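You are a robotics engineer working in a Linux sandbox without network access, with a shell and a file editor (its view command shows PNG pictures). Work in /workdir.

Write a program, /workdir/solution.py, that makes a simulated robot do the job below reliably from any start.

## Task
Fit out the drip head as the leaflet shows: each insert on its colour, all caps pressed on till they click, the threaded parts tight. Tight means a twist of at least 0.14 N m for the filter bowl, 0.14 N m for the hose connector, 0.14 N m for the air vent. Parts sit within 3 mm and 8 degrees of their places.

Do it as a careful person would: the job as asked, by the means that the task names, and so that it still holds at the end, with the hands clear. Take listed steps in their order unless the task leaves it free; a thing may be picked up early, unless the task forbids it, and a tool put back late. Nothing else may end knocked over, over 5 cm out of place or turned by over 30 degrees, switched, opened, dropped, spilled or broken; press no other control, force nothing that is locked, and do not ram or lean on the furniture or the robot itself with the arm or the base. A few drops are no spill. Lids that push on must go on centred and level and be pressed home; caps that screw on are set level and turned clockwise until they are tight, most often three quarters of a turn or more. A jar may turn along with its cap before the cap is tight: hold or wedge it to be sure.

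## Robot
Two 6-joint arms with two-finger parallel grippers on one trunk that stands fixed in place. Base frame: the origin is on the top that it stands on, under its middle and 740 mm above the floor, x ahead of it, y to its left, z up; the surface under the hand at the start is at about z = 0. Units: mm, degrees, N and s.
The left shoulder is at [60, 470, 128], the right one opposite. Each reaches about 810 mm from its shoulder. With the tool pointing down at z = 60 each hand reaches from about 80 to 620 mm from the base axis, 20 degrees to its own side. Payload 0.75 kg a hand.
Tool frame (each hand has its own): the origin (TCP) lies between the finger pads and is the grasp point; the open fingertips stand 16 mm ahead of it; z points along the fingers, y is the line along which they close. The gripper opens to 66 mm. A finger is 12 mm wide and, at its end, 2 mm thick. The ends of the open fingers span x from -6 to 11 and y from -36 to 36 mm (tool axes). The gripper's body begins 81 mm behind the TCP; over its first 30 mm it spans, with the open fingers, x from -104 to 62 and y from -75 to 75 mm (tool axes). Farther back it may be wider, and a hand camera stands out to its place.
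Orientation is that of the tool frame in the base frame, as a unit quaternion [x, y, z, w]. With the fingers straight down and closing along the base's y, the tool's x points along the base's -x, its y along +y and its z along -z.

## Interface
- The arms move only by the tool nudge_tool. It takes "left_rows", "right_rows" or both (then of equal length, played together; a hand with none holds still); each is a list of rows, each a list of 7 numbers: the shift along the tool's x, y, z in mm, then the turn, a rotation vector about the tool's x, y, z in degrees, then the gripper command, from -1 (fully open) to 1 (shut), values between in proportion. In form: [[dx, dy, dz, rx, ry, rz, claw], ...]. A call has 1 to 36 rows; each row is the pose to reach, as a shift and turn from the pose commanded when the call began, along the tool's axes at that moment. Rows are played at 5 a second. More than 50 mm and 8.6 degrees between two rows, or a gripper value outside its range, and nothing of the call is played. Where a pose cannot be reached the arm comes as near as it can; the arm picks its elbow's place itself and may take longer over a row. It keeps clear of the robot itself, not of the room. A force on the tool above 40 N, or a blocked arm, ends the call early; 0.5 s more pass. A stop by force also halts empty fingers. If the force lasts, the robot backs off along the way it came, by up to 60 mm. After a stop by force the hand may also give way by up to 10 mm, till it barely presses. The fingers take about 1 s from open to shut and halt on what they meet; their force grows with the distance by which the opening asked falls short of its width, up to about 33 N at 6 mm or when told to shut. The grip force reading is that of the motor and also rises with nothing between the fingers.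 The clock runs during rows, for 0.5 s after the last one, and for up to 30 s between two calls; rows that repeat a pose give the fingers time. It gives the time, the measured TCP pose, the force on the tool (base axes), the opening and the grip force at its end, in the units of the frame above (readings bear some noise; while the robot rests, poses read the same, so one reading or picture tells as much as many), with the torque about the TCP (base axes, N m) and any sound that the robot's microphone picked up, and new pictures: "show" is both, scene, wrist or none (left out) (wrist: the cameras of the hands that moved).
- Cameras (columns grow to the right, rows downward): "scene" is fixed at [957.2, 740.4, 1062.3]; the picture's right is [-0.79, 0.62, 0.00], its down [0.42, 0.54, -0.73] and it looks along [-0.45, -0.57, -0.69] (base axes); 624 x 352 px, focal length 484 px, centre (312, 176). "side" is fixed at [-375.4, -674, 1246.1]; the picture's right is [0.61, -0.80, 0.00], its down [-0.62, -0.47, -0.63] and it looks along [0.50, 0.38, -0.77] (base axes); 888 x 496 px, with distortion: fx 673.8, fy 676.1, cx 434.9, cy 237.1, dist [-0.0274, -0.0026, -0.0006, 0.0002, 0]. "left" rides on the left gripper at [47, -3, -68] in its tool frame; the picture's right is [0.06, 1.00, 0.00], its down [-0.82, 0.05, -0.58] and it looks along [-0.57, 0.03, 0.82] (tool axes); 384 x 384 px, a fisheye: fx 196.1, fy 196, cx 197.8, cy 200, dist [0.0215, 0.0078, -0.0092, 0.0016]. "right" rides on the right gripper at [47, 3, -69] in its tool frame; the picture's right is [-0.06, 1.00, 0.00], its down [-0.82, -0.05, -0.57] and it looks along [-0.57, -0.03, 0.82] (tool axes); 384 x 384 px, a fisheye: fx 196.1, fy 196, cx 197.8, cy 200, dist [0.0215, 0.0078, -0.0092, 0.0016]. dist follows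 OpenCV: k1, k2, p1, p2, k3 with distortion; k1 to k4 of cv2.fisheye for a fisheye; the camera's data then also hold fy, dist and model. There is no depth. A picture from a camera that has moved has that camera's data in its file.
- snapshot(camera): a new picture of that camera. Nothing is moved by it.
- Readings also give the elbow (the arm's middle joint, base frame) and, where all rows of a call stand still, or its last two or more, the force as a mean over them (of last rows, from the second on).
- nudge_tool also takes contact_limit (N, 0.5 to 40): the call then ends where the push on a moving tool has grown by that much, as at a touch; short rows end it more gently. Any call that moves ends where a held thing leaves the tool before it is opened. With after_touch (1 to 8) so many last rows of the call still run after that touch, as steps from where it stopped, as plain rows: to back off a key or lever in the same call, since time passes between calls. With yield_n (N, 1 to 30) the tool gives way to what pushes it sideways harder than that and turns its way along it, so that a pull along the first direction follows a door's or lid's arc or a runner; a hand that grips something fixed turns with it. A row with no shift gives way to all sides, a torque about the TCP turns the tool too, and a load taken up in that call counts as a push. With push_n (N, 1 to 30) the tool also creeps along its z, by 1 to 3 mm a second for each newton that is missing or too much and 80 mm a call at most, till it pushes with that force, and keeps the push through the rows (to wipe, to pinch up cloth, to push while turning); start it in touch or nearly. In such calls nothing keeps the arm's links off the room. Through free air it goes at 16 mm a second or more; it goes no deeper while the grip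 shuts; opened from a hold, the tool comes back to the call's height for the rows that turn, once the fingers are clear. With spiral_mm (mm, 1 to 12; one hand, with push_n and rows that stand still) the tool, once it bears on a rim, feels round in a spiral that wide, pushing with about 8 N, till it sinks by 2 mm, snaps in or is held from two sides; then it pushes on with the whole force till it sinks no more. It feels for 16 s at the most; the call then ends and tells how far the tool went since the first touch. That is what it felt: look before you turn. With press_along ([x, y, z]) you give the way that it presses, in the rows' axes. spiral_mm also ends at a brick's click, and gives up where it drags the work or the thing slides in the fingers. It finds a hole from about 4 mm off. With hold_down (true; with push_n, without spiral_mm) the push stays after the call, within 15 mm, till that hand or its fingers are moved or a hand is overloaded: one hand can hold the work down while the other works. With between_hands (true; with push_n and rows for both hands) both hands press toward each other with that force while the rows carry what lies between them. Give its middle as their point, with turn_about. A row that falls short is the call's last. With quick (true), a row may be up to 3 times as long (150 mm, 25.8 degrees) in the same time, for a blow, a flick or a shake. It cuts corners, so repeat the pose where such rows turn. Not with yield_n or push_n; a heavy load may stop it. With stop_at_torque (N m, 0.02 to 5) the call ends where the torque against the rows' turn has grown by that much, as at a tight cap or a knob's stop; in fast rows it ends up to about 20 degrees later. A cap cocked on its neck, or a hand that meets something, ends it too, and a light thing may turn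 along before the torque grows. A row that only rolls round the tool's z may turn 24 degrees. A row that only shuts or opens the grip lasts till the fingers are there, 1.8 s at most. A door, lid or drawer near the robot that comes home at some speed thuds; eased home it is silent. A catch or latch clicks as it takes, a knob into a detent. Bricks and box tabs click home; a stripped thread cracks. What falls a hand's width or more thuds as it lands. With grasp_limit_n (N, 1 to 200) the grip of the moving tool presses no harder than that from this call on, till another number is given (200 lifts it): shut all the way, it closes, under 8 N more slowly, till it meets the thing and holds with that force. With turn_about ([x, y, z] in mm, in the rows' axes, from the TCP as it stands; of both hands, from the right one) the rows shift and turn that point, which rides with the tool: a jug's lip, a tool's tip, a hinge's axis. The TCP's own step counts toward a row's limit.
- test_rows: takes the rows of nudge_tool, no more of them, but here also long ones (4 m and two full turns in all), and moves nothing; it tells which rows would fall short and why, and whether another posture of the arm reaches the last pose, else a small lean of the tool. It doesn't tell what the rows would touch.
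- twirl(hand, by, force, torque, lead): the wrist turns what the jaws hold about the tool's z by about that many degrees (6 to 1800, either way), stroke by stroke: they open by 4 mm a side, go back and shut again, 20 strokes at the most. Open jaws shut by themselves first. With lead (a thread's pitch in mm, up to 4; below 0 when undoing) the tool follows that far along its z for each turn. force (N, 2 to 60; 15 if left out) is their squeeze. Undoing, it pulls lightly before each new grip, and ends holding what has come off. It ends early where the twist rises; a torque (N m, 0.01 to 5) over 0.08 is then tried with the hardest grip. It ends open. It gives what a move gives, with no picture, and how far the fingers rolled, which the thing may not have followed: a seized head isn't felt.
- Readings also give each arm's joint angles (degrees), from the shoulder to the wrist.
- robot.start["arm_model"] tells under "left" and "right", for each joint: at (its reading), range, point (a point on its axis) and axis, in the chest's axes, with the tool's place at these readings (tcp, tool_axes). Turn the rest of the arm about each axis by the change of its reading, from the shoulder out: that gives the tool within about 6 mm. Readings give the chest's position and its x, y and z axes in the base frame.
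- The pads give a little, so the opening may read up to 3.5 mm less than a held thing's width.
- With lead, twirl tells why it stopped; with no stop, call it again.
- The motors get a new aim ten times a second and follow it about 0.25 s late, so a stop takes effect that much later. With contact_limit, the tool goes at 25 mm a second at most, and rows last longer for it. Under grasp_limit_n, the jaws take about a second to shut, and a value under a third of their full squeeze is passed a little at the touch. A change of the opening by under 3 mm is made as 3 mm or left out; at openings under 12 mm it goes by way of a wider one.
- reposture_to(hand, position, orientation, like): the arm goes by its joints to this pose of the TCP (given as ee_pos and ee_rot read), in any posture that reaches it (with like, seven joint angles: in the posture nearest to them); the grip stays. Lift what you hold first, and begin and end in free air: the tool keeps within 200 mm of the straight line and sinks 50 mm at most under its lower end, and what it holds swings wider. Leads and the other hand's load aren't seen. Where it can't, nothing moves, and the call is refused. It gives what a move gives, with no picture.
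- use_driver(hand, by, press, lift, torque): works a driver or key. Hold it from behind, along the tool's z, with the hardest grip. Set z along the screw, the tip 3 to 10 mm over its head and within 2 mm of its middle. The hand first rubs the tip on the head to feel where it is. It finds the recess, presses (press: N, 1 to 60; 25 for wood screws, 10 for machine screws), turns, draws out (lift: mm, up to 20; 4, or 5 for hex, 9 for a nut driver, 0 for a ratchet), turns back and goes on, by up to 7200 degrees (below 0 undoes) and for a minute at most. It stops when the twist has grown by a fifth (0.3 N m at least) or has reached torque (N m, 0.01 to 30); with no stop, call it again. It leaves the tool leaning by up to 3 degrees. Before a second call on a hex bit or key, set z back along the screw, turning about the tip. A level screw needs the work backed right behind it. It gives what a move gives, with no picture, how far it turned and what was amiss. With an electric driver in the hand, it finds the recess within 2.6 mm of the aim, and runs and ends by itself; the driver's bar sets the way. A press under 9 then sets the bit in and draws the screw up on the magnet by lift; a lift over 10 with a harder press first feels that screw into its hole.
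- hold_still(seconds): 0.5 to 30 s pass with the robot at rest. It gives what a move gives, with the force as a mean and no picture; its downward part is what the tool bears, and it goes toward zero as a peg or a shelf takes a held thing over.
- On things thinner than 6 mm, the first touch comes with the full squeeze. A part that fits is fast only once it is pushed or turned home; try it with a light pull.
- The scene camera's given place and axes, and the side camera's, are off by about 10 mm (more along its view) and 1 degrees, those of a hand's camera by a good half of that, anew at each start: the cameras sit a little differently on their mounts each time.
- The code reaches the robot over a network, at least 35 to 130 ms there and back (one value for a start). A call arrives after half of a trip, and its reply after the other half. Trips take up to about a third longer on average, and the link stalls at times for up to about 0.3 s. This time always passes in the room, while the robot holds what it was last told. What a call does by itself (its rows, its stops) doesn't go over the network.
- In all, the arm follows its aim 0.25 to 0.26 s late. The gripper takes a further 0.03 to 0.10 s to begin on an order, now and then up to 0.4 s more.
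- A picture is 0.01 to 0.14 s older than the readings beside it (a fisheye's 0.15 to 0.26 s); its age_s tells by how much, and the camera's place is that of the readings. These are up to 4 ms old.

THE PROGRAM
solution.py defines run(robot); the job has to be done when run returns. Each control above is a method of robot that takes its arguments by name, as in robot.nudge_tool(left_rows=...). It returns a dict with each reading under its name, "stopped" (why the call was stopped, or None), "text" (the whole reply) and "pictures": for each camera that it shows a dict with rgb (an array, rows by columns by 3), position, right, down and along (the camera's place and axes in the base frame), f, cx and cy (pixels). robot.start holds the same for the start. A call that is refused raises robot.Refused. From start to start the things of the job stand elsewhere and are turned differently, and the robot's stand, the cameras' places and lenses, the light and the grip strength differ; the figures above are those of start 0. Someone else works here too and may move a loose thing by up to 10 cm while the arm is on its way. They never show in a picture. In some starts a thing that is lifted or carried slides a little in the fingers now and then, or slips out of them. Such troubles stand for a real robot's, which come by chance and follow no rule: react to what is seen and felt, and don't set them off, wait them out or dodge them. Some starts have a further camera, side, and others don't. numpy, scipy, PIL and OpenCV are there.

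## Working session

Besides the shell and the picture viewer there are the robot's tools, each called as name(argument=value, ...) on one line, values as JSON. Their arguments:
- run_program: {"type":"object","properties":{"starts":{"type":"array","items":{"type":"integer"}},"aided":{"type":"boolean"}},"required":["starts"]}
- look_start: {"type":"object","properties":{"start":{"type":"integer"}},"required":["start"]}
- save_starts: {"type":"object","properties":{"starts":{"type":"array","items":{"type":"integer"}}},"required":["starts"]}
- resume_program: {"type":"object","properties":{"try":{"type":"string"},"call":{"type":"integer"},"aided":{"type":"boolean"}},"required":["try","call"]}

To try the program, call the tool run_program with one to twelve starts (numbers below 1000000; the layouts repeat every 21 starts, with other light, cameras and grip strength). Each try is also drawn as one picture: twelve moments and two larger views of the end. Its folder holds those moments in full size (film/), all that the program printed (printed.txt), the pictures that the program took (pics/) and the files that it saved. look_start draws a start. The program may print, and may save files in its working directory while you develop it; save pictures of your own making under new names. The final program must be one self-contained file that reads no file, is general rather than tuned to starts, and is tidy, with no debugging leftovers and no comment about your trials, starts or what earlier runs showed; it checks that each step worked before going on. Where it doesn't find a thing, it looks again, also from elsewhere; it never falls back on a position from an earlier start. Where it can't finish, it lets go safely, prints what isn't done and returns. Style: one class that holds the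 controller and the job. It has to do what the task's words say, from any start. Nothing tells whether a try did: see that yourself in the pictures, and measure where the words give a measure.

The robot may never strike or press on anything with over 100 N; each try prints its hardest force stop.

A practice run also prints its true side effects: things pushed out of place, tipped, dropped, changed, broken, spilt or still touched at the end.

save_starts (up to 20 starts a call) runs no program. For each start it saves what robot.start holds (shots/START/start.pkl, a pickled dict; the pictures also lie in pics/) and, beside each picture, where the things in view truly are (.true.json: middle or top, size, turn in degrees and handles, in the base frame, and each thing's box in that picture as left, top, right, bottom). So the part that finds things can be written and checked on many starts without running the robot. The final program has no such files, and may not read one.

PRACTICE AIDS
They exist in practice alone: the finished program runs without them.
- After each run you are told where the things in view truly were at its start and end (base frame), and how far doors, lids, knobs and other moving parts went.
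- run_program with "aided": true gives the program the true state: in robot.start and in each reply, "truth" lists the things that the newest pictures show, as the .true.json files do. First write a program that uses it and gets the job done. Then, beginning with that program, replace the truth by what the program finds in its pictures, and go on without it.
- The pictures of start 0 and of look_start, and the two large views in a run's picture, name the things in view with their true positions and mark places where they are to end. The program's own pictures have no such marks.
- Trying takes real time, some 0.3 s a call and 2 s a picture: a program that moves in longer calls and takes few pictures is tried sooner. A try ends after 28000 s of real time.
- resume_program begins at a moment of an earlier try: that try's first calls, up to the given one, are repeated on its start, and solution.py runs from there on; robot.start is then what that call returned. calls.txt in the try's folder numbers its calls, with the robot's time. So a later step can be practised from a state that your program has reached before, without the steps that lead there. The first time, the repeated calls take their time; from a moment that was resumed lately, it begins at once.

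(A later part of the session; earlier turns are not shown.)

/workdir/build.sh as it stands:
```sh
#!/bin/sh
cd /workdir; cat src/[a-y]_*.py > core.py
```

View /workdir/runs/028_start1018/film.png

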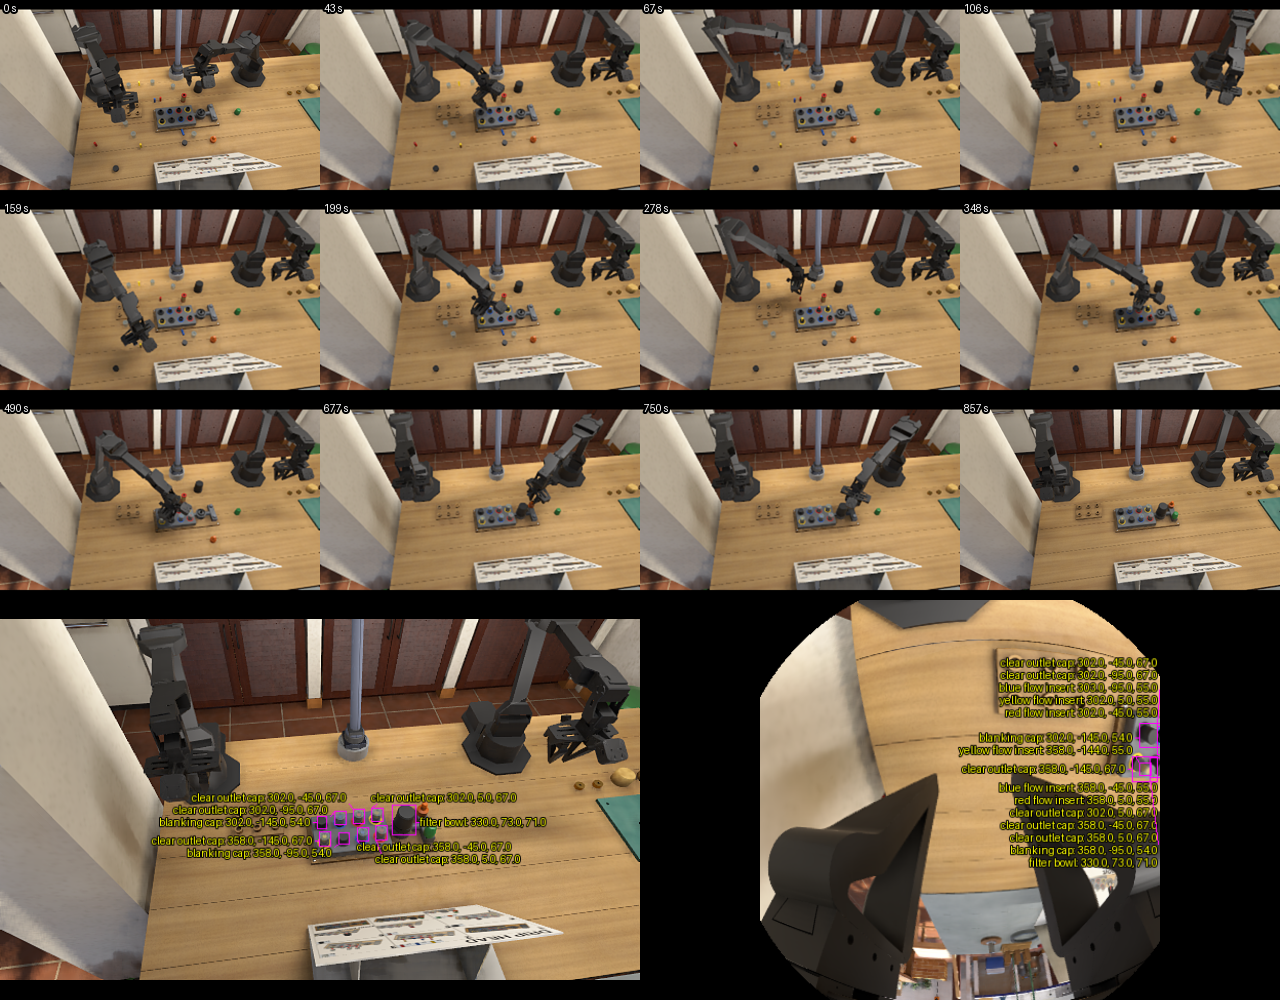

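```bash
cd /workdir && cat solution.py | sed -n 1,620p
```

```text
"""Fits out the drip head: inserts, clear caps, blanking caps, filter screen, bowl, connector and vent.

The hand cameras do all the measuring. The drip head serves as the calibration target for the arms' joint
offsets, the fingers as that for the cameras' mounts. Poses are 4 x 4 matrices; units are mm and degrees.
"""
import re
from contextlib import suppress
from types import SimpleNamespace as Record

import cv2
import numpy as np
from scipy.optimize import least_squares
from scipy.spatial.transform import Rotation

HANDS = ("left", "right")
UP = np.array([0.0, 0.0, 1.0])

# The arms: shoulder places, link offsets, joint limits kept by the planner, and how the joints give way.
SHOULDER = {"left": np.array([60.0, 470.0, 128.0]), "right": np.array([60.0, -470.0, 128.0])}
JOINT_SIGN = {"left": np.array([-1, 1, 1, -1, 1, -1]), "right": np.ones(6)}
LINKS = np.array([[0, 0, 0], [59.55, 0, 300], [0, 0, 300], [0, 0, 0], [0, 0, 0], [0, 0, 199.8]])
JOINT_LOW = np.array([-150, -90, 26, -120, 12, -165])
JOINT_HIGH = np.array([150, 64, 151, 120, 121, 165])
ELBOW_ROOM, ELBOW_BENT = 128.0, 54.0
JOINT_SAG = np.array([[0, 0.95, 0, 0, 0, 0], [0, 0.7, 0.33, 0, 0, 0], [0, 0.18, -0.1, 0, 0.21, 0]])
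JOINT_PLAY, PLAY_PER_SAG = np.array([0.16, 0.42, 0.25, 0.13, 0.18, 0.14]), np.array([0, 0.57, 0.65, 0, 0, 0])
JOINT_STIFFNESS = np.array([80, 430, 227, 20, 37, 10]) * np.pi / 180
FULL_OPENING, EMPTY = 66.0, 2.5

# A finger's outline as its hand's camera sees it: (from, to, samples), y counted from the half opening.
FINGER_EDGES = [((14.6, 15.18, -15.53), (8.5, 1.85, 14.5), 20),
                ((7.3, 0.25, 14.16), (2.8, 0.24, 13.57), 6),
                ((-3.0, 0.48, 8.6), (-24.1, 6.5, -50.1), 30)]
FINGER_SHADE = [[(8.5, 0.2, 15.5), (0, 0.2, 14), (-33, 9, -76), (-20, 30, -95), (20, 70, -85), (28, 70, -62),
                 (22, 31, -51)],
                [(27, 12, -42), (27, 50, -42), (32, 50, -75), (10, 12, -75)]]
PINCH = (3.5, 0.0, 12.0)

# Colours as they look once the table's wood has been balanced to WOOD.
WOOD = np.array([225.0, 172.0, 100.0])
COLOURS = {"board": (205, 150, 90), "grey": (128, 122, 116), "thread": (95, 90, 85), "dark": (60, 55, 50),
           "red": (205, 55, 45), "blue": (50, 90, 170), "yellow": (225, 185, 45), "clear": (185, 175, 150),
           "milky": (200, 190, 175),
           "orange": (215, 100, 35), "green": (55, 135, 55), "mesh": (150, 100, 50)}

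# The drip head in its own frame: origin on the table under the middle of the outlets, y toward the filter.
OUTLETS = [(x, y, colour) for x, row in ((-28, ("dark", "blue", "red", "yellow")), (28, ("yellow", "dark", "blue", "red")))
           for y, colour in zip((-75, -25, 25, 75), row)]
SOCKET, STUDS = (0, 143.2), {"connector": (-34, 208.7), "vent": (34, 208.7)}
HEAD_CYLINDERS = ([(x, y, r, z0, z1, c) for x, y, colour in OUTLETS
                   for r, z0, z1, c in ((18.5, 38, 39.1, colour), (13.3, 39.1, 46.1, "dark"), (9.7, 46.1, 55.6, "dark"))]
                  + [(*SOCKET, 27.9, 12, 38, "grey"), (*SOCKET, 20.4, 38, 48.9, "thread"), (*SOCKET, 5.8, 48.9, 66, "thread")]
                  + [(*stud, 8.8, 36.7, 50, "grey") for stud in STUDS.values()])
HEAD_BOXES = [((-59.7, -101.5, 12), (59.7, 103.4, 38)), ((-50.1, 194.1, 12), (50.1, 223.5, 36.7)),
              ((-9, 100, 16), (9, 200, 34))]

# The loose parts as stacks of cylinders (radius, from, to, colour), upright on the table.
INSERTS, THREADED = ("red", "blue", "yellow"), ("bowl", "connector", "vent")
SHAPES = {**{colour: [(5.8, 0.5, 33.4, colour)] for colour in INSERTS},
          "cap": [(13.35, 0, 28.5, "clear"), (13.35, 28.5, 31.9, "milky"), (2.2, 31.9, 42.5, "milky")],
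          "blank": [(13.5, 0, 15.3, "dark")],
          "screen": [(14.8, 0, 6.8, "red"), (13.5, 6.8, 48.4, "mesh"), (14.8, 48.4, 55.2, "red")],
          "bowl": [(26.7, 0, 15.3, "dark"), (23.7, 15.3, 63, "dark"), (21, 63, 66, "dark")],
          "connector": [(15.6, 0, 17, "orange"), (7.9, 17, 40, "orange"), (6.4, 40, 44, "orange")],
          "vent": [(15.5, 0, 14.5, "green"), (13.7, 14.5, 29, "green"), (10.1, 29, 37, "green"), (4, 37, 41, "green")]}

# Where each part is pinched: the height above its foot, and its width there.
GRIPS = {**{colour: (25, 12) for colour in INSERTS}, "cap": (22, 27), "blank": (9, 27), "screen": (44, 28),
         "bowl": (52, 48), "connector": (30, 16), "vent": (27, 27)}
TIGHTENING_GRIPS = {**GRIPS, "connector": (11, 31)}
REVERSIBLE = (*INSERTS, "screen")

# By how much the narrow end of a lying part dips.
DIPS = {"connector": 18.5, "vent": 7.0, "bowl": 3.5}

# Angles between the fingers and a part's axis, by how far the part is tipped when it is taken and when it is put down.
SLANTS = {(0, 0): (0, 12, 24, 36, -12, -24), (90, 0): (48, 55, 61, -42, -48), (90, 90): (90, -90, 70, -70, 110, -110),
          (180, 90): (135, 125, 145, -135, -125, -145)}

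# The threads' pitch and their length in degrees.
PITCH, THREAD = 3.0, 1080.0

# The wrist's torque (N m, its own friction included) as a thread runs free, is tight and ends.
RUNNING, TIGHT, HARD_STOP = 0.18, 0.23, 0.36

# Heights of a part's foot on the head: where it first meets its place, and where it is home.
ENTRY = {**{colour: 56 for colour in INSERTS}, "cap": 56, "blank": 56, "screen": 66, "bowl": 53, "connector": 50, "vent": 50}
HOME = {**{colour: 38 for colour in INSERTS}, "cap": 46, "blank": 46, "screen": 38, "bowl": 38, "connector": 37, "vent": 37}

# The leaflet's steps: which part goes where.
STEPS = ([(colour, (x, y)) for x, y, colour in OUTLETS if colour in INSERTS]
         + [("cap", (x, y)) for x, y, colour in OUTLETS if colour in INSERTS]
         + [("blank", (x, y)) for x, y, colour in OUTLETS if colour not in INSERTS]
         + [("screen", SOCKET), ("bowl", SOCKET), *STUDS.items()])

# The robot's own bases and its camera post, as cylinders on the table.
STANDS = ([(*SHOULDER[hand][:2], radius, 0, top) for hand in HANDS for radius, top in ((104, 20), (62, 190))]
          + [(0, 0, 48, 0, 60), (-5, 0, 35, 0, 130), (-30, 0, 35, 0, 400)])
MAP_CORNER, MAP_CELL, MAP_SIZE = np.array([-150.0, -800.0, 0.0]), 5.0, (190, 300)

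# The part of each shape that shows a tint, where that is not all of it.
KINDS_BY_TINT = {"red": ("red", "screen"), "blue": ("blue",), "yellow": ("yellow",), "orange": ("connector",),
                 "green": ("vent",), "grey": ("cap", "blank", "bowl")}
TINTED = {"cap": [(13.4, 27, 32, "milky")], "screen": SHAPES["screen"][2:]}
BOARD = ((-72, -112, 0), (72, 232, 12))

# The wooden rack that stands loose on the table, in its own frame.
RACK_PLATE = ((-71, -47, 0), (71, 47, 10))
RACK_COLLARS = [(x, y, 11, 10, 23) for x in (-50, 0, 50) for y in (-25, 25)]


def turn(rotvec):
    """Rotation matrix of a rotation vector in degrees."""
    return Rotation.from_rotvec(rotvec, degrees=True).as_matrix()


def rotvec(matrix):
    return Rotation.from_matrix(matrix).as_rotvec(degrees=True)


def pose(position=(0, 0, 0), axes=np.eye(3)):
    position, axes = np.asarray(position, float), np.asarray(axes, float)
    out = np.zeros(np.broadcast_shapes(position.shape[:-1], axes.shape[:-2]) + (4, 4))
    out[..., :3, :3], out[..., :3, 3], out[..., 3, 3] = axes, position, 1
    return out


def step(vector):
    """The pose that a shift and a rotation vector, six numbers in all, stand for."""
    vector = np.asarray(vector, float)
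    return pose(vector[..., :3], turn(vector[..., 3:]))


def unstep(matrix):
    return np.concatenate([matrix[..., :3, 3], rotvec(matrix[..., :3, :3])], -1)


def shifted(matrix, shift):
    return pose(matrix[..., :3, 3] + shift, matrix[..., :3, :3])


def carry(matrix, points):
    return np.asarray(points, float) @ matrix[:3, :3].T + matrix[:3, 3]


def unit(vectors):
    return vectors / (np.linalg.norm(vectors, axis=-1, keepdims=True) + 1e-9)


def angle_between(a, b):
    return np.degrees(np.arccos(np.clip(np.sum(unit(a) * unit(b), -1), -1, 1)))


def axis_turn(axis, degrees):
    """Rotation matrices about y (axis 1) or z (axis 2)."""
    c, s = np.cos(np.radians(degrees)), np.sin(np.radians(degrees))
    i, j = (axis + 1) % 3, (axis + 2) % 3
    out = np.zeros(np.shape(degrees) + (3, 3))
    out[..., axis, axis], out[..., i, i], out[..., j, j], out[..., j, i], out[..., i, j] = 1, c, c, s, -s
    return out


def forward(hand, joints):
    """Tool poses at these joint angles."""
    position, axes = SHOULDER[hand], np.eye(3)
    for k, axis in enumerate((2, 1, 1, 2, 1, 2)):
        axes = axes @ axis_turn(axis, joints[..., k])
        position = position + axes @ LINKS[k]
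    return pose(position, axes)


def tool_rates(hand, joints, point=(0, 0, 0)):
    """How far a point of the tool moves for a degree of each joint."""
    places = forward(hand, joints + np.vstack([np.zeros(6), 0.01 * np.eye(6)]))[:, :3] @ (*point, 1)
    return (places[1:] - places[0]) / 0.01


def inverse(hand, tool):
    """Elbow-up joint angles for these tool poses; out of reach, the arm comes out straight."""
    axes = tool[..., :3, :3]
    wrist = tool[..., :3, 3] - LINKS[5, 2] * axes[..., 2] - SHOULDER[hand]
    upper, fore, crank = np.linalg.norm(LINKS[1]), LINKS[2, 2], np.arctan2(LINKS[1, 0], LINKS[1, 2])
    bend = np.arccos(np.clip((np.sum(wrist ** 2, -1) - upper ** 2 - fore ** 2) / (2 * upper * fore), -1, 1))
    lean = (np.arctan2(np.hypot(wrist[..., 0], wrist[..., 1]), wrist[..., 2])
            - np.arctan2(fore * np.sin(bend), upper + fore * np.cos(bend)))
    waist = np.arctan2(wrist[..., 1], wrist[..., 0])
    rest = np.swapaxes(axis_turn(2, np.degrees(waist)) @ axis_turn(1, np.degrees(lean + bend)), -1, -2) @ axes
    return np.degrees(np.stack([waist, lean - crank, bend + crank, np.arctan2(rest[..., 1, 2], rest[..., 0, 2]),
                                np.arccos(np.clip(rest[..., 2, 2], -1, 1)),
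                                np.arctan2(rest[..., 2, 1], -rest[..., 2, 0])], -1))


def slack(joints):
    """How far each joint sags from its aim under the arm's weight, and the half width of its friction play."""
    sag = np.sin(np.radians(np.cumsum(joints[[1, 2, 4]]) + (11.2, 0, 0))) @ JOINT_SAG
    return sag, JOINT_PLAY + PLAY_PER_SAG * np.abs(sag)


def joint_margin(hand, tool):
    """Degrees to the nearest joint limit, or to where the elbow leans too far out to the robot's side."""
    joints = inverse(hand, tool)
    lean = LINKS[1, 2] * np.prod(np.sin(np.radians(joints[..., :2])), -1) * np.sign(SHOULDER[hand][1])
    return np.minimum(np.minimum(joints - JOINT_LOW, JOINT_HIGH - joints).min(-1), (ELBOW_ROOM - lean) / 3)


def stretch(hand, tool):
    """By how many degrees the elbow is straighter than is good: its friction then reads as a large force on the tool."""
    return np.maximum(ELBOW_BENT - inverse(hand, tool)[..., 2], 0)


def hand_axes(heading, pitch=0.0):
    """Tool axes with the camera looking toward the heading, and the fingers pitched that way from straight down."""
    return axis_turn(2, heading) @ axis_turn(1, 180 - np.asarray(pitch, float))


def level_axes(direction):
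    """Axes with z up and x across this direction."""
    return axis_turn(2, np.degrees(np.arctan2(direction[1], direction[0])) + 90)


def bearing(hand, point):
    return np.degrees(np.arctan2(point[1] - SHOULDER[hand][1], point[0] - SHOULDER[hand][0]))


def project(lens, points):
    """Pixels of points given in the frame of a fisheye camera."""
    off_axis = np.hypot(points[..., 0], points[..., 1]) + 1e-9
    theta = np.arctan2(off_axis, points[..., 2])
    scale = theta * np.polyval([*lens["dist"][::-1], 1], theta ** 2) / off_axis
    return points[..., :2] * scale[..., None] * (lens["f"], lens["fy"]) + (lens["cx"], lens["cy"])


def unproject(lens, pixels):
    flat = (np.asarray(pixels, float) - (lens["cx"], lens["cy"])) / (lens["f"], lens["fy"])
    bent = np.linalg.norm(flat, axis=-1, keepdims=True) + 1e-9
    theta = bent
    for _ in range(4):
        theta = bent / np.polyval([*lens["dist"][::-1], 1], theta ** 2)
    return np.concatenate([flat / bent * np.sin(theta), np.cos(theta)], -1)


def sample(image, pixels):
    """Bilinear values of an image; zero outside it."""
    flat = np.asarray(pixels, np.float32).reshape(-1, 2)
    padded = np.pad(flat, ((0, 1024 - len(flat) % 1024), (0, 0))).reshape(-1, 1024, 2)
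    values = cv2.remap(image, padded, None, cv2.INTER_LINEAR).reshape(-1, *image.shape[2:])
    return values[:len(flat)].reshape(pixels.shape[:-1] + image.shape[2:])


def tints(image, glare):
    """Masks of the colours that matter, in a picture balanced on the table's wood; glare bleaches yellow."""
    logs = np.log(image + 8)
    warm, golden, light = logs[..., 0] - logs[..., 1], logs[..., 1] - logs[..., 2], image[..., 1]
    excess = golden - np.interp(light, (60, 170, 210, 250), (0.58, 0.51, 0.45, 0.36))
    sallow = cv2.GaussianBlur(golden - warm, (0, 0), 1)
    sallow -= np.maximum(cv2.medianBlur(np.clip(sallow * 250, 0, 255).astype(np.uint8), 71) / 250, 0.26)
    ruddy = warm > np.maximum(0.22 + 0.4 * golden, 0.4)
    found = {"red": ruddy & (golden < warm - 0.1),
             "orange": ruddy & (golden >= warm - 0.1),
             "yellow": (warm > -0.1) & (warm < 0.42) & (excess > -0.05) & (sallow > np.interp(light, (70, 200), (0.3, 0.1))),
             "green": (warm < -0.12) & (golden > 0.22),
             "blue": (golden < -0.08) & (warm < 0.1)}
    found["yellow"] |= (golden > 1.25) & (warm > 0) & (warm < 0.56)
    bleached = glare & (image[..., 2] > 1.15 * cv2.medianBlur(np.clip(image[..., 2], 0, 255).astype(np.uint8), 71))
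    found["yellow"] |= bleached & grown(found["yellow"] & grown(bleached, 3), 14)
    found["blue"] |= grown(found["blue"], 2) & (excess < -0.25) & (warm < 0.22)
    plain = ~np.any(list(found.values()), 0)
    found["grey"] = plain & ((excess < -0.16) | (light < 50))
    found["wood"] = plain & ~found["grey"]
    return found


def cast(eye, rays, cylinders, boxes=()):
    """Distance, index (-1 for none) and whether it is an end face, of the first solid that each ray meets."""
    solids = np.array([c[:5] for c in cylinders], float)
    rays = np.where(np.abs(rays) < 1e-9, 1e-9, rays)
    offset = eye[:2] - solids[:, :2]
    a, b = np.sum(rays[:, :2] ** 2, 1)[:, None], rays[:, :2] @ offset.T
    root = b * b - a * (np.sum(offset ** 2, 1) - solids[:, 2] ** 2)
    wall_in, wall_out = ((-b + s * np.sqrt(np.maximum(root, 0))) / a for s in (-1, 1))
    low, high = ((solids[:, k] - eye[2]) / rays[:, 2:] for k in (3, 4))
    enter = np.maximum(wall_in, np.minimum(low, high))
    met = (root > 0) & (enter > 0) & (enter < np.minimum(wall_out, np.maximum(low, high)))
    distances, ends = [np.where(met, enter, np.inf)], [enter > wall_in]
    for corners in boxes:
        planes = (np.array(corners)[:, None] - eye) / rays
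        enter = planes.min(0).max(1, keepdims=True)
        distances.append(np.where((enter > 0) & (enter < planes.max(0).min(1, keepdims=True)), enter, np.inf))
        ends.append(planes.min(0)[:, 2:] == enter)
    distances, rows = np.hstack(distances), np.arange(len(rays))
< truncated lines 291-332 >
...lg.norm(contrasts, axis=1)
    profiles = np.sum(sample(image, pixels[:, None] + offsets[:, None] * normals[:, None]) * unit(contrasts)[:, None], 2)
    slopes, offsets = profiles[:, 4:] - profiles[:, :-4], offsets[2:-2]
    best = (slopes * np.exp(-0.5 * (offsets / reach) ** 2))[:, 1:-1].argmax(1) + 1
    before, peak, after = (slopes[np.arange(len(best)), best + k] for k in (-1, 0, 1))
    found = (peak >= before) & (peak >= after) & (peak > np.maximum(0.2 * size, 5))
    return (offsets[best] + 0.25 * (before - after) / np.minimum(before - 2 * peak + after, -1e-6),
            found * np.clip(peak / 30, 0, 1))


def track(view, body, edges, spread, reaches, pivot=np.eye(4)):
    """Moves a body (posed in the camera's frame) till its edges lie on those of the picture.

    edges(body, reach) gives points, pixels, normals and contrasts. The spread is how far the first pose may be off, as a
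    step in the pivot frame, which is given in the body's.
    """
    prior, moved = np.diag(1 / np.asarray(spread, float) ** 2), np.zeros(6)
    before, after = body @ pivot, np.linalg.inv(pivot)
    information, share, count = np.zeros((6, 6)), 0.0, 0
    for reach in reaches:
        points, pixels, normals, contrasts = edges(before @ step(moved) @ after, reach)
        if len(points) < 8:
            return Record(pose=body, information=np.zeros((6, 6)), share=0.0, count=0)
        offsets, strength = find_steps(view.image, pixels, normals, contrasts, reach)
        goals, points = pixels + offsets[:, None] * normals, carry(after, points)
        for _ in range(3):
            trials = before @ step(moved + np.vstack([np.zeros(6), 0.01 * np.eye(6)]))
            misses = np.array([np.sum((project(view.lens, carry(t, points)) - goals) * normals, 1) for t in trials])
            slopes = (misses[1:] - misses[0]) / 0.01
            weights = strength / (1 + (misses[0] / (reach / 4)) ** 2) / (reach / 2) ** 2
            information = (slopes * weights) @ slopes.T
            moved = moved - np.linalg.solve(information + prior, slopes @ (weights * misses[0]) + prior @ moved)
        fitting = (strength > 0) & (np.abs(misses[0]) < 0.8)
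        share, count = fitting.mean(), int(fitting.sum())
    return Record(pose=before @ step(moved) @ after, information=information, share=share, count=count)


def placed(shape, x=0.0, y=0.0, z=0.0):
    """A part's cylinders with its foot at this point."""
    return [(x, y, radius, z + z0, z + z1, colour) for radius, z0, z1, colour in shape]


def silhouette(view, body, shape):
    """The mask of a part that has this pose in the base frame."""
    mask, around = np.zeros(view.image.shape[:2], bool), np.linspace(0, 2 * np.pi, 16, endpoint=False)
    for radius, *ends, _ in shape:
        rims = np.vstack([np.c_[radius * np.cos(around), radius * np.sin(around), z + 0 * around] for z in ends])
        mask |= shadow(view, carry(body, rims))
    return mask


def shadow(view, points):
    """The mask of the convex body round these points."""
    corners = cv2.convexHull(pixels_of(view, points).astype(np.float32))[:, 0]
    return cv2.fillConvexPoly(np.zeros(view.image.shape[:2], np.uint8), np.round(corners * 8).astype(np.int32), 1, shift=3) > 0


def grown(mask, pixels):
    return cv2.dilate(mask.astype(np.uint8), cv2.getStructuringElement(cv2.MORPH_ELLIPSE, (2 * pixels + 1,) * 2)) > 0


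def resting(kind, spot, floor=0.0, tip=0.0, heading=0.0):
    """The pose of a part with its middle over the spot: upright, or tipped by 90 or 180 degrees toward the heading."""
    shape, axes = SHAPES[kind], axis_turn(2, heading) @ axis_turn(1, tip + DIPS.get(kind, 0) * (tip == 90))
    lowest = min(z * axes[2, 2] - radius * abs(axes[2, 0]) for radius, *ends, _ in shape for z in ends)
    return pose((*(spot[:2] - axes[:2, 2] * balance(shape)), floor - lowest), axes)


def headings(kind, spacing):
    """The ways that a lying part of this kind may point."""
    return range(0, 180 if kind in REVERSIBLE else 360, spacing)


def balance(shape):
    """How far above its foot the middle of a shape's outline lies."""
    return sum(r * (z1 * z1 - z0 * z0) for r, z0, z1, _ in shape) / sum(2 * r * (z1 - z0) for r, z0, z1, _ in shape)


def middle(part):
    return carry(part.pose, balance(SHAPES[part.kind]) * UP)


def among(part, parts):
    return any(part is other for other in parts)


def displacement(kind, old, new):
    """The least motion that takes a part from one pose to the other."""
    centre = balance(SHAPES[kind]) * UP
    axis = -new[:3, 2] if kind in REVERSIBLE and new[:3, 2] @ old[:3, 2] < 0 else new[:3, 2]
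    axes = turn(unit(np.cross(old[:3, 2], axis)) * angle_between(old[:3, 2], axis))
    return pose(carry(new, centre) - axes @ carry(old, centre), axes)


def on_level(view, pixels, height):
    """Where the rays of these pixels meet the level of that height."""
    rays = unproject(view.lens, pixels) @ view.camera[:3, :3].T
    return view.camera[:3, 3] + rays * ((height - view.camera[2, 3]) / np.minimum(rays[..., 2], -1e-3))[..., None]


def pixels_of(view, points):
    return project(view.lens, carry(np.linalg.inv(view.camera), points))


def level_grid(view, height, cell, half):
    """A square grid of points at this height under the camera."""
    grid = np.stack(np.meshgrid(*[np.arange(-half, half) * cell] * 2, [0], indexing="ij"), -1)[:, :, 0]
    return grid + (*view.camera[:2, 3], height)


def best_placement(grid, marks, headings):
    """The support for, and the pose on the table of, the pattern whose marks (x, y, map) gather most from their maps."""
    cell, best = grid[1, 0, 0] - grid[0, 0, 0], (-np.inf, None)
    for heading in headings:
        axes = axis_turn(2, heading)
        support = sum(np.roll(values, np.round(-axes[:2, :2] @ (x, y) / cell).astype(int), (0, 1)) for x, y, values in marks)
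        if support.max() > best[0]:
            best = (support.max(), pose(grid[np.unravel_index(support.argmax(), support.shape)] * (1, 1, 0), axes))
    return best


def box_gap(frame, box, points):
    """How far the points are from a box that stands on the table; negative within it."""
    local = carry(np.linalg.inv(frame), points)
    beyond = np.maximum(np.subtract((*box[0][:2], -999), local), local - box[1])
    return np.linalg.norm(np.maximum(beyond, 0), axis=-1) + np.minimum(beyond.max(-1), 0)


def spun(body, degrees):
    """The pose turned about its own z."""
    return body @ pose(np.zeros(np.shape(degrees) + (3,)), axis_turn(2, degrees))


def hand_points(opening):
    """Points on the outside of a hand, and the room that each needs round it."""
    share = np.linspace(0, 1, 12)[:, None, None] ** 1.5
    tip, root = (np.array([(x, y, z) for x in np.linspace(*xs, 4) for y in ys])
                 for xs, ys, z in (((-4, 10), (0, 2.5), 15.5), ((-33, 27), (9, 42), -76)))
    finger = ((1 - share) * tip + share * root).reshape(-1, 3) + (0, opening / 2, 0)
    rail = [(x, y, z, 10) for x in (-25, 0, 25) for y in np.linspace(-67, 67, 9) for z in (-90, -110)]
    box = [(x, y, z, 8) for x, z in ((-100, -104), (-85, -111), (-70, -118), (-107, -118)) for y in (-15, 0, 15)]
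    rest = np.array(rail + box + [(47, 0, -72, 12), (50, 0, -100, 12), (0, 0, -150, 50), (0, 0, -200, 50)])
    return np.vstack([finger, finger * (1, -1, 1), rest[:, :3]]), np.r_[np.zeros(2 * len(finger)), rest[:, 3]]


def tip_of(body):
    """0 for an upright part, 90 for one that lies, 180 for one on its head."""
    return 90 * int(round(angle_between(body[:3, 2], UP) / 90))


def nominal_hold(kind, slant, height):
    """A part's pose in the tool's frame, when pinched at this height with the fingers at this slant to its axis.

    A thin part that is taken from the side lies out toward the fingers' ends, which have to stay above the table.
    """
    axes = axis_turn(1, slant - 180)
    sine, cosine = np.abs(axes[[0, 2], 2])
    outward = max(0, 3.5 * sine + 7 * cosine + 1 - GRIPS[kind][1] / 2) * np.sign(axes[2, 0]) if sine > 0.6 else 0
    pinch = (0.5 if kind in THREADED and slant == 0 else PINCH[0], *PINCH[1:])
    return pose(pinch + axes @ (outward, 0, -height), axes)


def pinched(hold):
    """The hold as the closing fingers leave it: the part's axis in the plane midway between them."""
    return pose(hold[:3, 3] * (1, 0, 1), axis_turn(1, np.degrees(np.arctan2(hold[0, 2], hold[2, 2]))))


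class DripHeadJob:
    """The controller of both arms and the job that they do."""

    class Setback(Exception):
        """A step did not work out; it may be tried again."""

    def __init__(self, robot):
        self.robot = robot
        self.reading = robot.start
        self.arms = {hand: self.new_arm(hand) for hand in HANDS}
        self.head = None
        self.sightings = []
        self.fitted = []
        self.parts = []
        self.upset = set()
        self.barred = []
        self.wood_seen = np.zeros(MAP_SIZE, bool)
        self.walls = self.table = self.rack = None
        self.cells = np.stack(np.meshgrid(*map(np.arange, (*MAP_SIZE, 1)), indexing="ij"), -1)[:, :, 0] * MAP_CELL + MAP_CORNER
        self.chance = np.random.default_rng(0)
        self.clicks = 0

    def new_arm(self, hand):
        camera = self.reading["pictures"][hand]
        tool = pose(self.reading[hand + "_ee_pos"], Rotation.from_quat(self.reading[hand + "_ee_rot"]).as_matrix())
        seen = pose(camera["position"], turn(rotvec(np.array([camera["right"], camera["down"], camera["along"]]).T)))
        mount = np.linalg.inv(tool) @ seen
        rays = unproject(camera, np.stack(np.meshgrid(*map(np.arange, camera["rgb"].shape[1::-1])), -1))
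        return Record(given_mount=mount, mount=mount, offsets=np.zeros(6), local=np.eye(4),
                      command=pose(tool[:3, 3] + 3.5 * UP, tool[:3, :3]), doubt=0.8,
                      opening=FULL_OPENING, held=None, hold=None, rays=rays, finger_fits=[])

    # ------------------------------------------------------------------ motion

    def call(self, name, **arguments):
        try:
            reply = getattr(self.robot, name)(**arguments)
        except self.robot.Refused as refusal:
            raise self.Setback(f"a call was refused: {refusal}")
        if "left_ee_pos" in reply:
            self.reading = reply
        self.clicks += any(sound in str(reply.get("heard")) for sound in ("snap", "click"))
        return reply

    def joints(self, hand):
        """The joint angles as read, sharpened by the finer reading of the tool's place."""
        coarse = np.delete(np.array(self.reading[hand + "_joint angles"], float), 2) * JOINT_SIGN[hand]
        rates = tool_rates(hand, coarse)
        miss = self.reading[hand + "_ee_pos"] - forward(hand, coarse)[:3, 3]
        return coarse + rates @ np.linalg.solve(rates.T @ rates + 3 * np.eye(3), miss)

    def width(self, hand):
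        return self.reading[hand + "_gripper_width"]

    def tool(self, hand):
        """Where the tool truly is: the calibrated arm, corrected by the last look at the head."""
        arm = self.arms[hand]
        return forward(hand, self.joints(hand) + arm.offsets) @ arm.local

    def rows(self, hand, aims, opening):
        steps = unstep(np.linalg.inv(self.arms[hand].command) @ aims).round(4)
        return [[*row.tolist(), float(1 - 2 * opening / FULL_OPENING)] for row in steps]

    def send(self, hand, aims, show="none", swing=8.3, **options):
        """Sends rows for the commanded poses, in as many calls as it takes, and keeps track of the last."""
        arm, poses = self.arms[hand], []
        for start, aim in zip([arm.command, *aims], aims):
            poses += self.between(start, aim, 48, swing)
        while poses:
            batch, poses = poses[:36], poses[36:]
            rows = self.rows(hand, batch, arm.opening)
            reply = self.call("nudge_tool", **{hand + "_rows": rows}, show="none" if poses else show, **options)
            arm.command = pose(batch[-1][:3, 3], turn(rotvec(batch[-1][:3, :3])))
            if reply["stopped"] or any("reach" in key for key in reply):
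                joints = self.joints(hand)
                arm.command, arm.doubt = forward(hand, joints - 0.75 * slack(joints)[0]), 0.7
                break
        return reply

    def play(self, hand, poses, opening=None, rest=0, push=0.0, free=False, **options):
        """Moves through true poses, one a row, leading each joint by its sag and its friction play.

        With push (N, one value or one a row) the joints are led further, by as much as presses straight down that hard.
        Where the tool ends in free air, its miss corrects the record of the commanded pose.
        """
        arm, now = self.arms[hand], self.joints(hand)
        if opening is not None:
            arm.opening = float(np.clip(opening, 0, FULL_OPENING))
        path = inverse(hand, np.array(poses) @ np.linalg.inv(arm.local)) - arm.offsets
        sag, play = slack(now)
        lag, aims = np.clip(inverse(hand, arm.command) + sag - now, -play, play), []
        for change, joints, force in zip(np.diff(path, axis=0, prepend=now[None]), path, np.broadcast_to(push, len(path))):
            sag, play = slack(joints)
            lag = np.clip(lag + change * play / 0.1, -play, play)
            torques = -force * np.degrees(tool_rates(hand, joints, PINCH)[:, 2]) / 1000
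            aims.append(joints - sag + lag + torques / JOINT_STIFFNESS)
        reply = self.send(hand, forward(hand, np.array(aims + aims[-1:] * rest)), **options)
        if free and not reply["stopped"]:
            miss = np.clip(self.joints(hand) - path[-1], -1, 1)
            arm.command, arm.doubt = forward(hand, inverse(hand, arm.command) + arm.doubt * miss), max(0.3, 0.6 * arm.doubt)
        return reply

    def between(self, start, goal, stride, swing=6.5):
        """Poses along the straight way, the start left out."""
        shift, spin = goal[:3, 3] - start[:3, 3], rotvec(goal[:3, :3] @ start[:3, :3].T)
        count = int(max(1, np.ceil(np.linalg.norm(shift) / stride), np.ceil(np.linalg.norm(spin) / swing)))
        return [pose(start[:3, 3] + k / count * shift, turn(k / count * spin) @ start[:3, :3]) for k in range(1, count + 1)]

    def go(self, hand, *goals, stride=38.0, opening=None, look=False):
        """Moves through the goals in free air; gives the view from the last one if asked to look."""
        poses = [self.tool(hand)]
        for goal in goals:
            poses += self.between(poses[-1], goal, stride)
        return self.follow(hand, poses[1:], opening, look)

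    def follow(self, hand, poses, opening=None, look=False):
        """Plays poses in free air, and backs off if it meets something."""
        held, options = self.arms[hand].held, {"show": "wrist", "rest": 1} if look else {}
        poses, reached = [self.tool(hand), *poses], 1
        for _ in range(3):
            reply = self.play(hand, poses[reached:], opening, free=True, **options)
            stop = reply["stopped"] or ""
```

```bash
cd /workdir && cat devrun.sh resume.sh final.sh; ls src; ls runs/028_start1018/pics | head -300 | tr '\n' ' '
```

```text
#!/bin/sh
# freezes the present core + harness into solution.py, so that edits during a run do no harm; $1 = chance of an injected drop per pick
cd /workdir; ./build.sh
{ cat core.py; echo; sed -e '/from core import/d' -e "s/DROP = 0.0;/DROP = ${1:-0.0};/" dev.py; echo "def run(robot):"; echo "    traced(DripHeadJob)(robot).run()"; } > solution.py
python3 -c "import solution"
#!/bin/sh
# ./resume.sh RUNDIR CALL STEPS : solution.py that goes on from a checkpoint for so many steps
cd /workdir; ./build.sh
{ cat core.py; echo; sed -e '/from core import/d' dev.py; cat <<X
def run(robot):
    j = traced(DripHeadJob)(robot, '/workdir/runs/$1/state_$2.pkl'); j.barred = []
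    try:
        for kind, spot in STEPS[len(j.fitted):][:$3]: j.fit(kind, spot)
    except Exception: j.say(traceback.format_exc())
    j.say('END', len(j.fitted))
X
} > solution.py; python3 -c "import solution"
#!/bin/sh
cd /workdir; ./build.sh
{ cat core.py; printf '\n\ndef run(robot):\n    DripHeadJob(robot).run()\n'; } > solution.py
python3 -c "import solution"
a_head.py
b_math.py
c_core.py
d_survey.py
e_parts.py
f_plan.py
g_hands.py
h_job.py
000_left.json 000_left.png 000_right.json 000_right.png 000_scene.json 000_scene.png 000_side.json 000_side.png 002_right.json 002_right.png 005_left.json 005_left.png 007_left.json 007_left.png 008_left.json 008_left.png 009_left.json 009_left.png 011_left.json 011_left.png 012_left.json 012_left.png 013_left.json 013_left.png 016_right.json 016_right.png 018_right.json 018_right.png 019_right.json 019_right.png 020_right.json 020_right.png 022_right.json 022_right.png 023_right.json 023_right.png 025_right.json 025_right.png 026_right.json 026_right.png 028_right.json 028_right.png 029_right.json 029_right.png 030_right.json 030_right.png 032_right.json 032_right.png 033_right.json 033_right.png 035_right.json 035_right.png 036_right.json 036_right.png 037_right.json 037_right.png 039_right.json 039_right.png 040_right.json 040_right.png 041_right.json 041_right.png 044_left.json 044_left.png 046_left.json 046_left.png 047_left.json 047_left.png 048_left.json 048_left.png 050_left.json 050_left.png 051_left.json 051_left.png 052_left.json 052_left.png 054_left.json 054_left.png 055_left.json 055_left.png 056_left.json 056_left.png 058_left.json 058_left.png 059_left.json 059_left.png 062_right.json 062_right.png 063_right.json 063_right.png 067_right.json 067_right.png 068_right.json 068_right.png 075_right.json 075_right.png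 076_right.json 076_right.png 078_right.json 078_right.png 081_right.json 081_right.png 082_right.json 082_right.png 089_right.json 089_right.png 090_right.json 090_right.png 092_right.json 092_right.png 095_right.json 095_right.png 096_right.json 096_right.png 104_right.json 104_right.png 106_right.json 106_right.png 107_right.json 107_right.png 110_right.json 110_right.png 112_right.json 112_right.png 118_right.json 118_right.png 120_right.json 120_right.png 121_right.json 121_right.png 122_right.json 122_right.png 126_right.json 126_right.png 127_right.json 127_right.png 133_right.json 133_right.png 134_right.json 134_right.png 135_right.json 135_right.png 136_right.json 136_right.png 140_right.json 140_right.png 141_right.json 141_right.png 147_right.json 147_right.png 148_right.json 148_right.png 149_right.json 149_right.png 153_right.json 153_right.png 154_right.json 154_right.png 160_right.json 160_right.png 161_right.json 161_right.png 163_right.json 163_right.png 166_right.json 166_right.png 167_right.json 167_right.png 173_right.json 173_right.png 176_left.json 176_left.png 177_left.json 177_left.png 180_left.json 180_left.png 181_left.json 181_left.png 190_left.json 190_left.png 192_right.json 192_right.png 194_right.json 194_right.png 197_right.json 197_right.png 198_right.json 198_right.png 206_right.json 206_right.png 207_right.json 207_right.png 208_right.json 208_right.png 211_right.json 211_right.png 212_right.json 212_right.png 221_right.json 221_right.png 223_right.json 223_right.png 224_right.json 224_right.png 227_right.json 227_right.png 228_right.json 228_right.png 236_right.json 236_right.png 238_right.json 238_right.png 239_right.json 239_right.png 242_right.json 242_right.png 243_right.json 243_right.png 251_right.json 251_right.png 253_right.json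 253_right.png 254_right.json 254_right.png 257_right.json 257_right.png 258_right.json 258_right.png 267_right.json 267_right.png 268_right.json 268_right.png 269_right.json 269_right.png 272_right.json 272_right.png 273_right.json 273_right.png 281_right.json 281_right.png 282_right.json 282_right.png 283_right.json 283_right.png 286_right.json 286_right.png 287_right.json 287_right.png 295_right.json 295_right.png 297_left.json 297_left.png 298_left.json 298_left.png 301_left.json 301_left.png 302_left.json 302_left.png 309_left.json 309_left.png 311_left.json 311_left.png 312_left.json 312_left.png 315_left.json 315_left.png 316_left.json 316_left.png 363_left.json 363_left.png 364_left.json 364_left.png 366_left.json 366_left.png 369_left.json 369_left.png 370_left.json 370_left.png 371_left.json 371_left.png 372_left.json 372_left.png 427_left.json 427_left.png 428_left.json 428_left.png 429_left.json 429_left.png 432_left.json 432_left.png 433_left.json 433_left.png 475_left.json 475_left.png 
```

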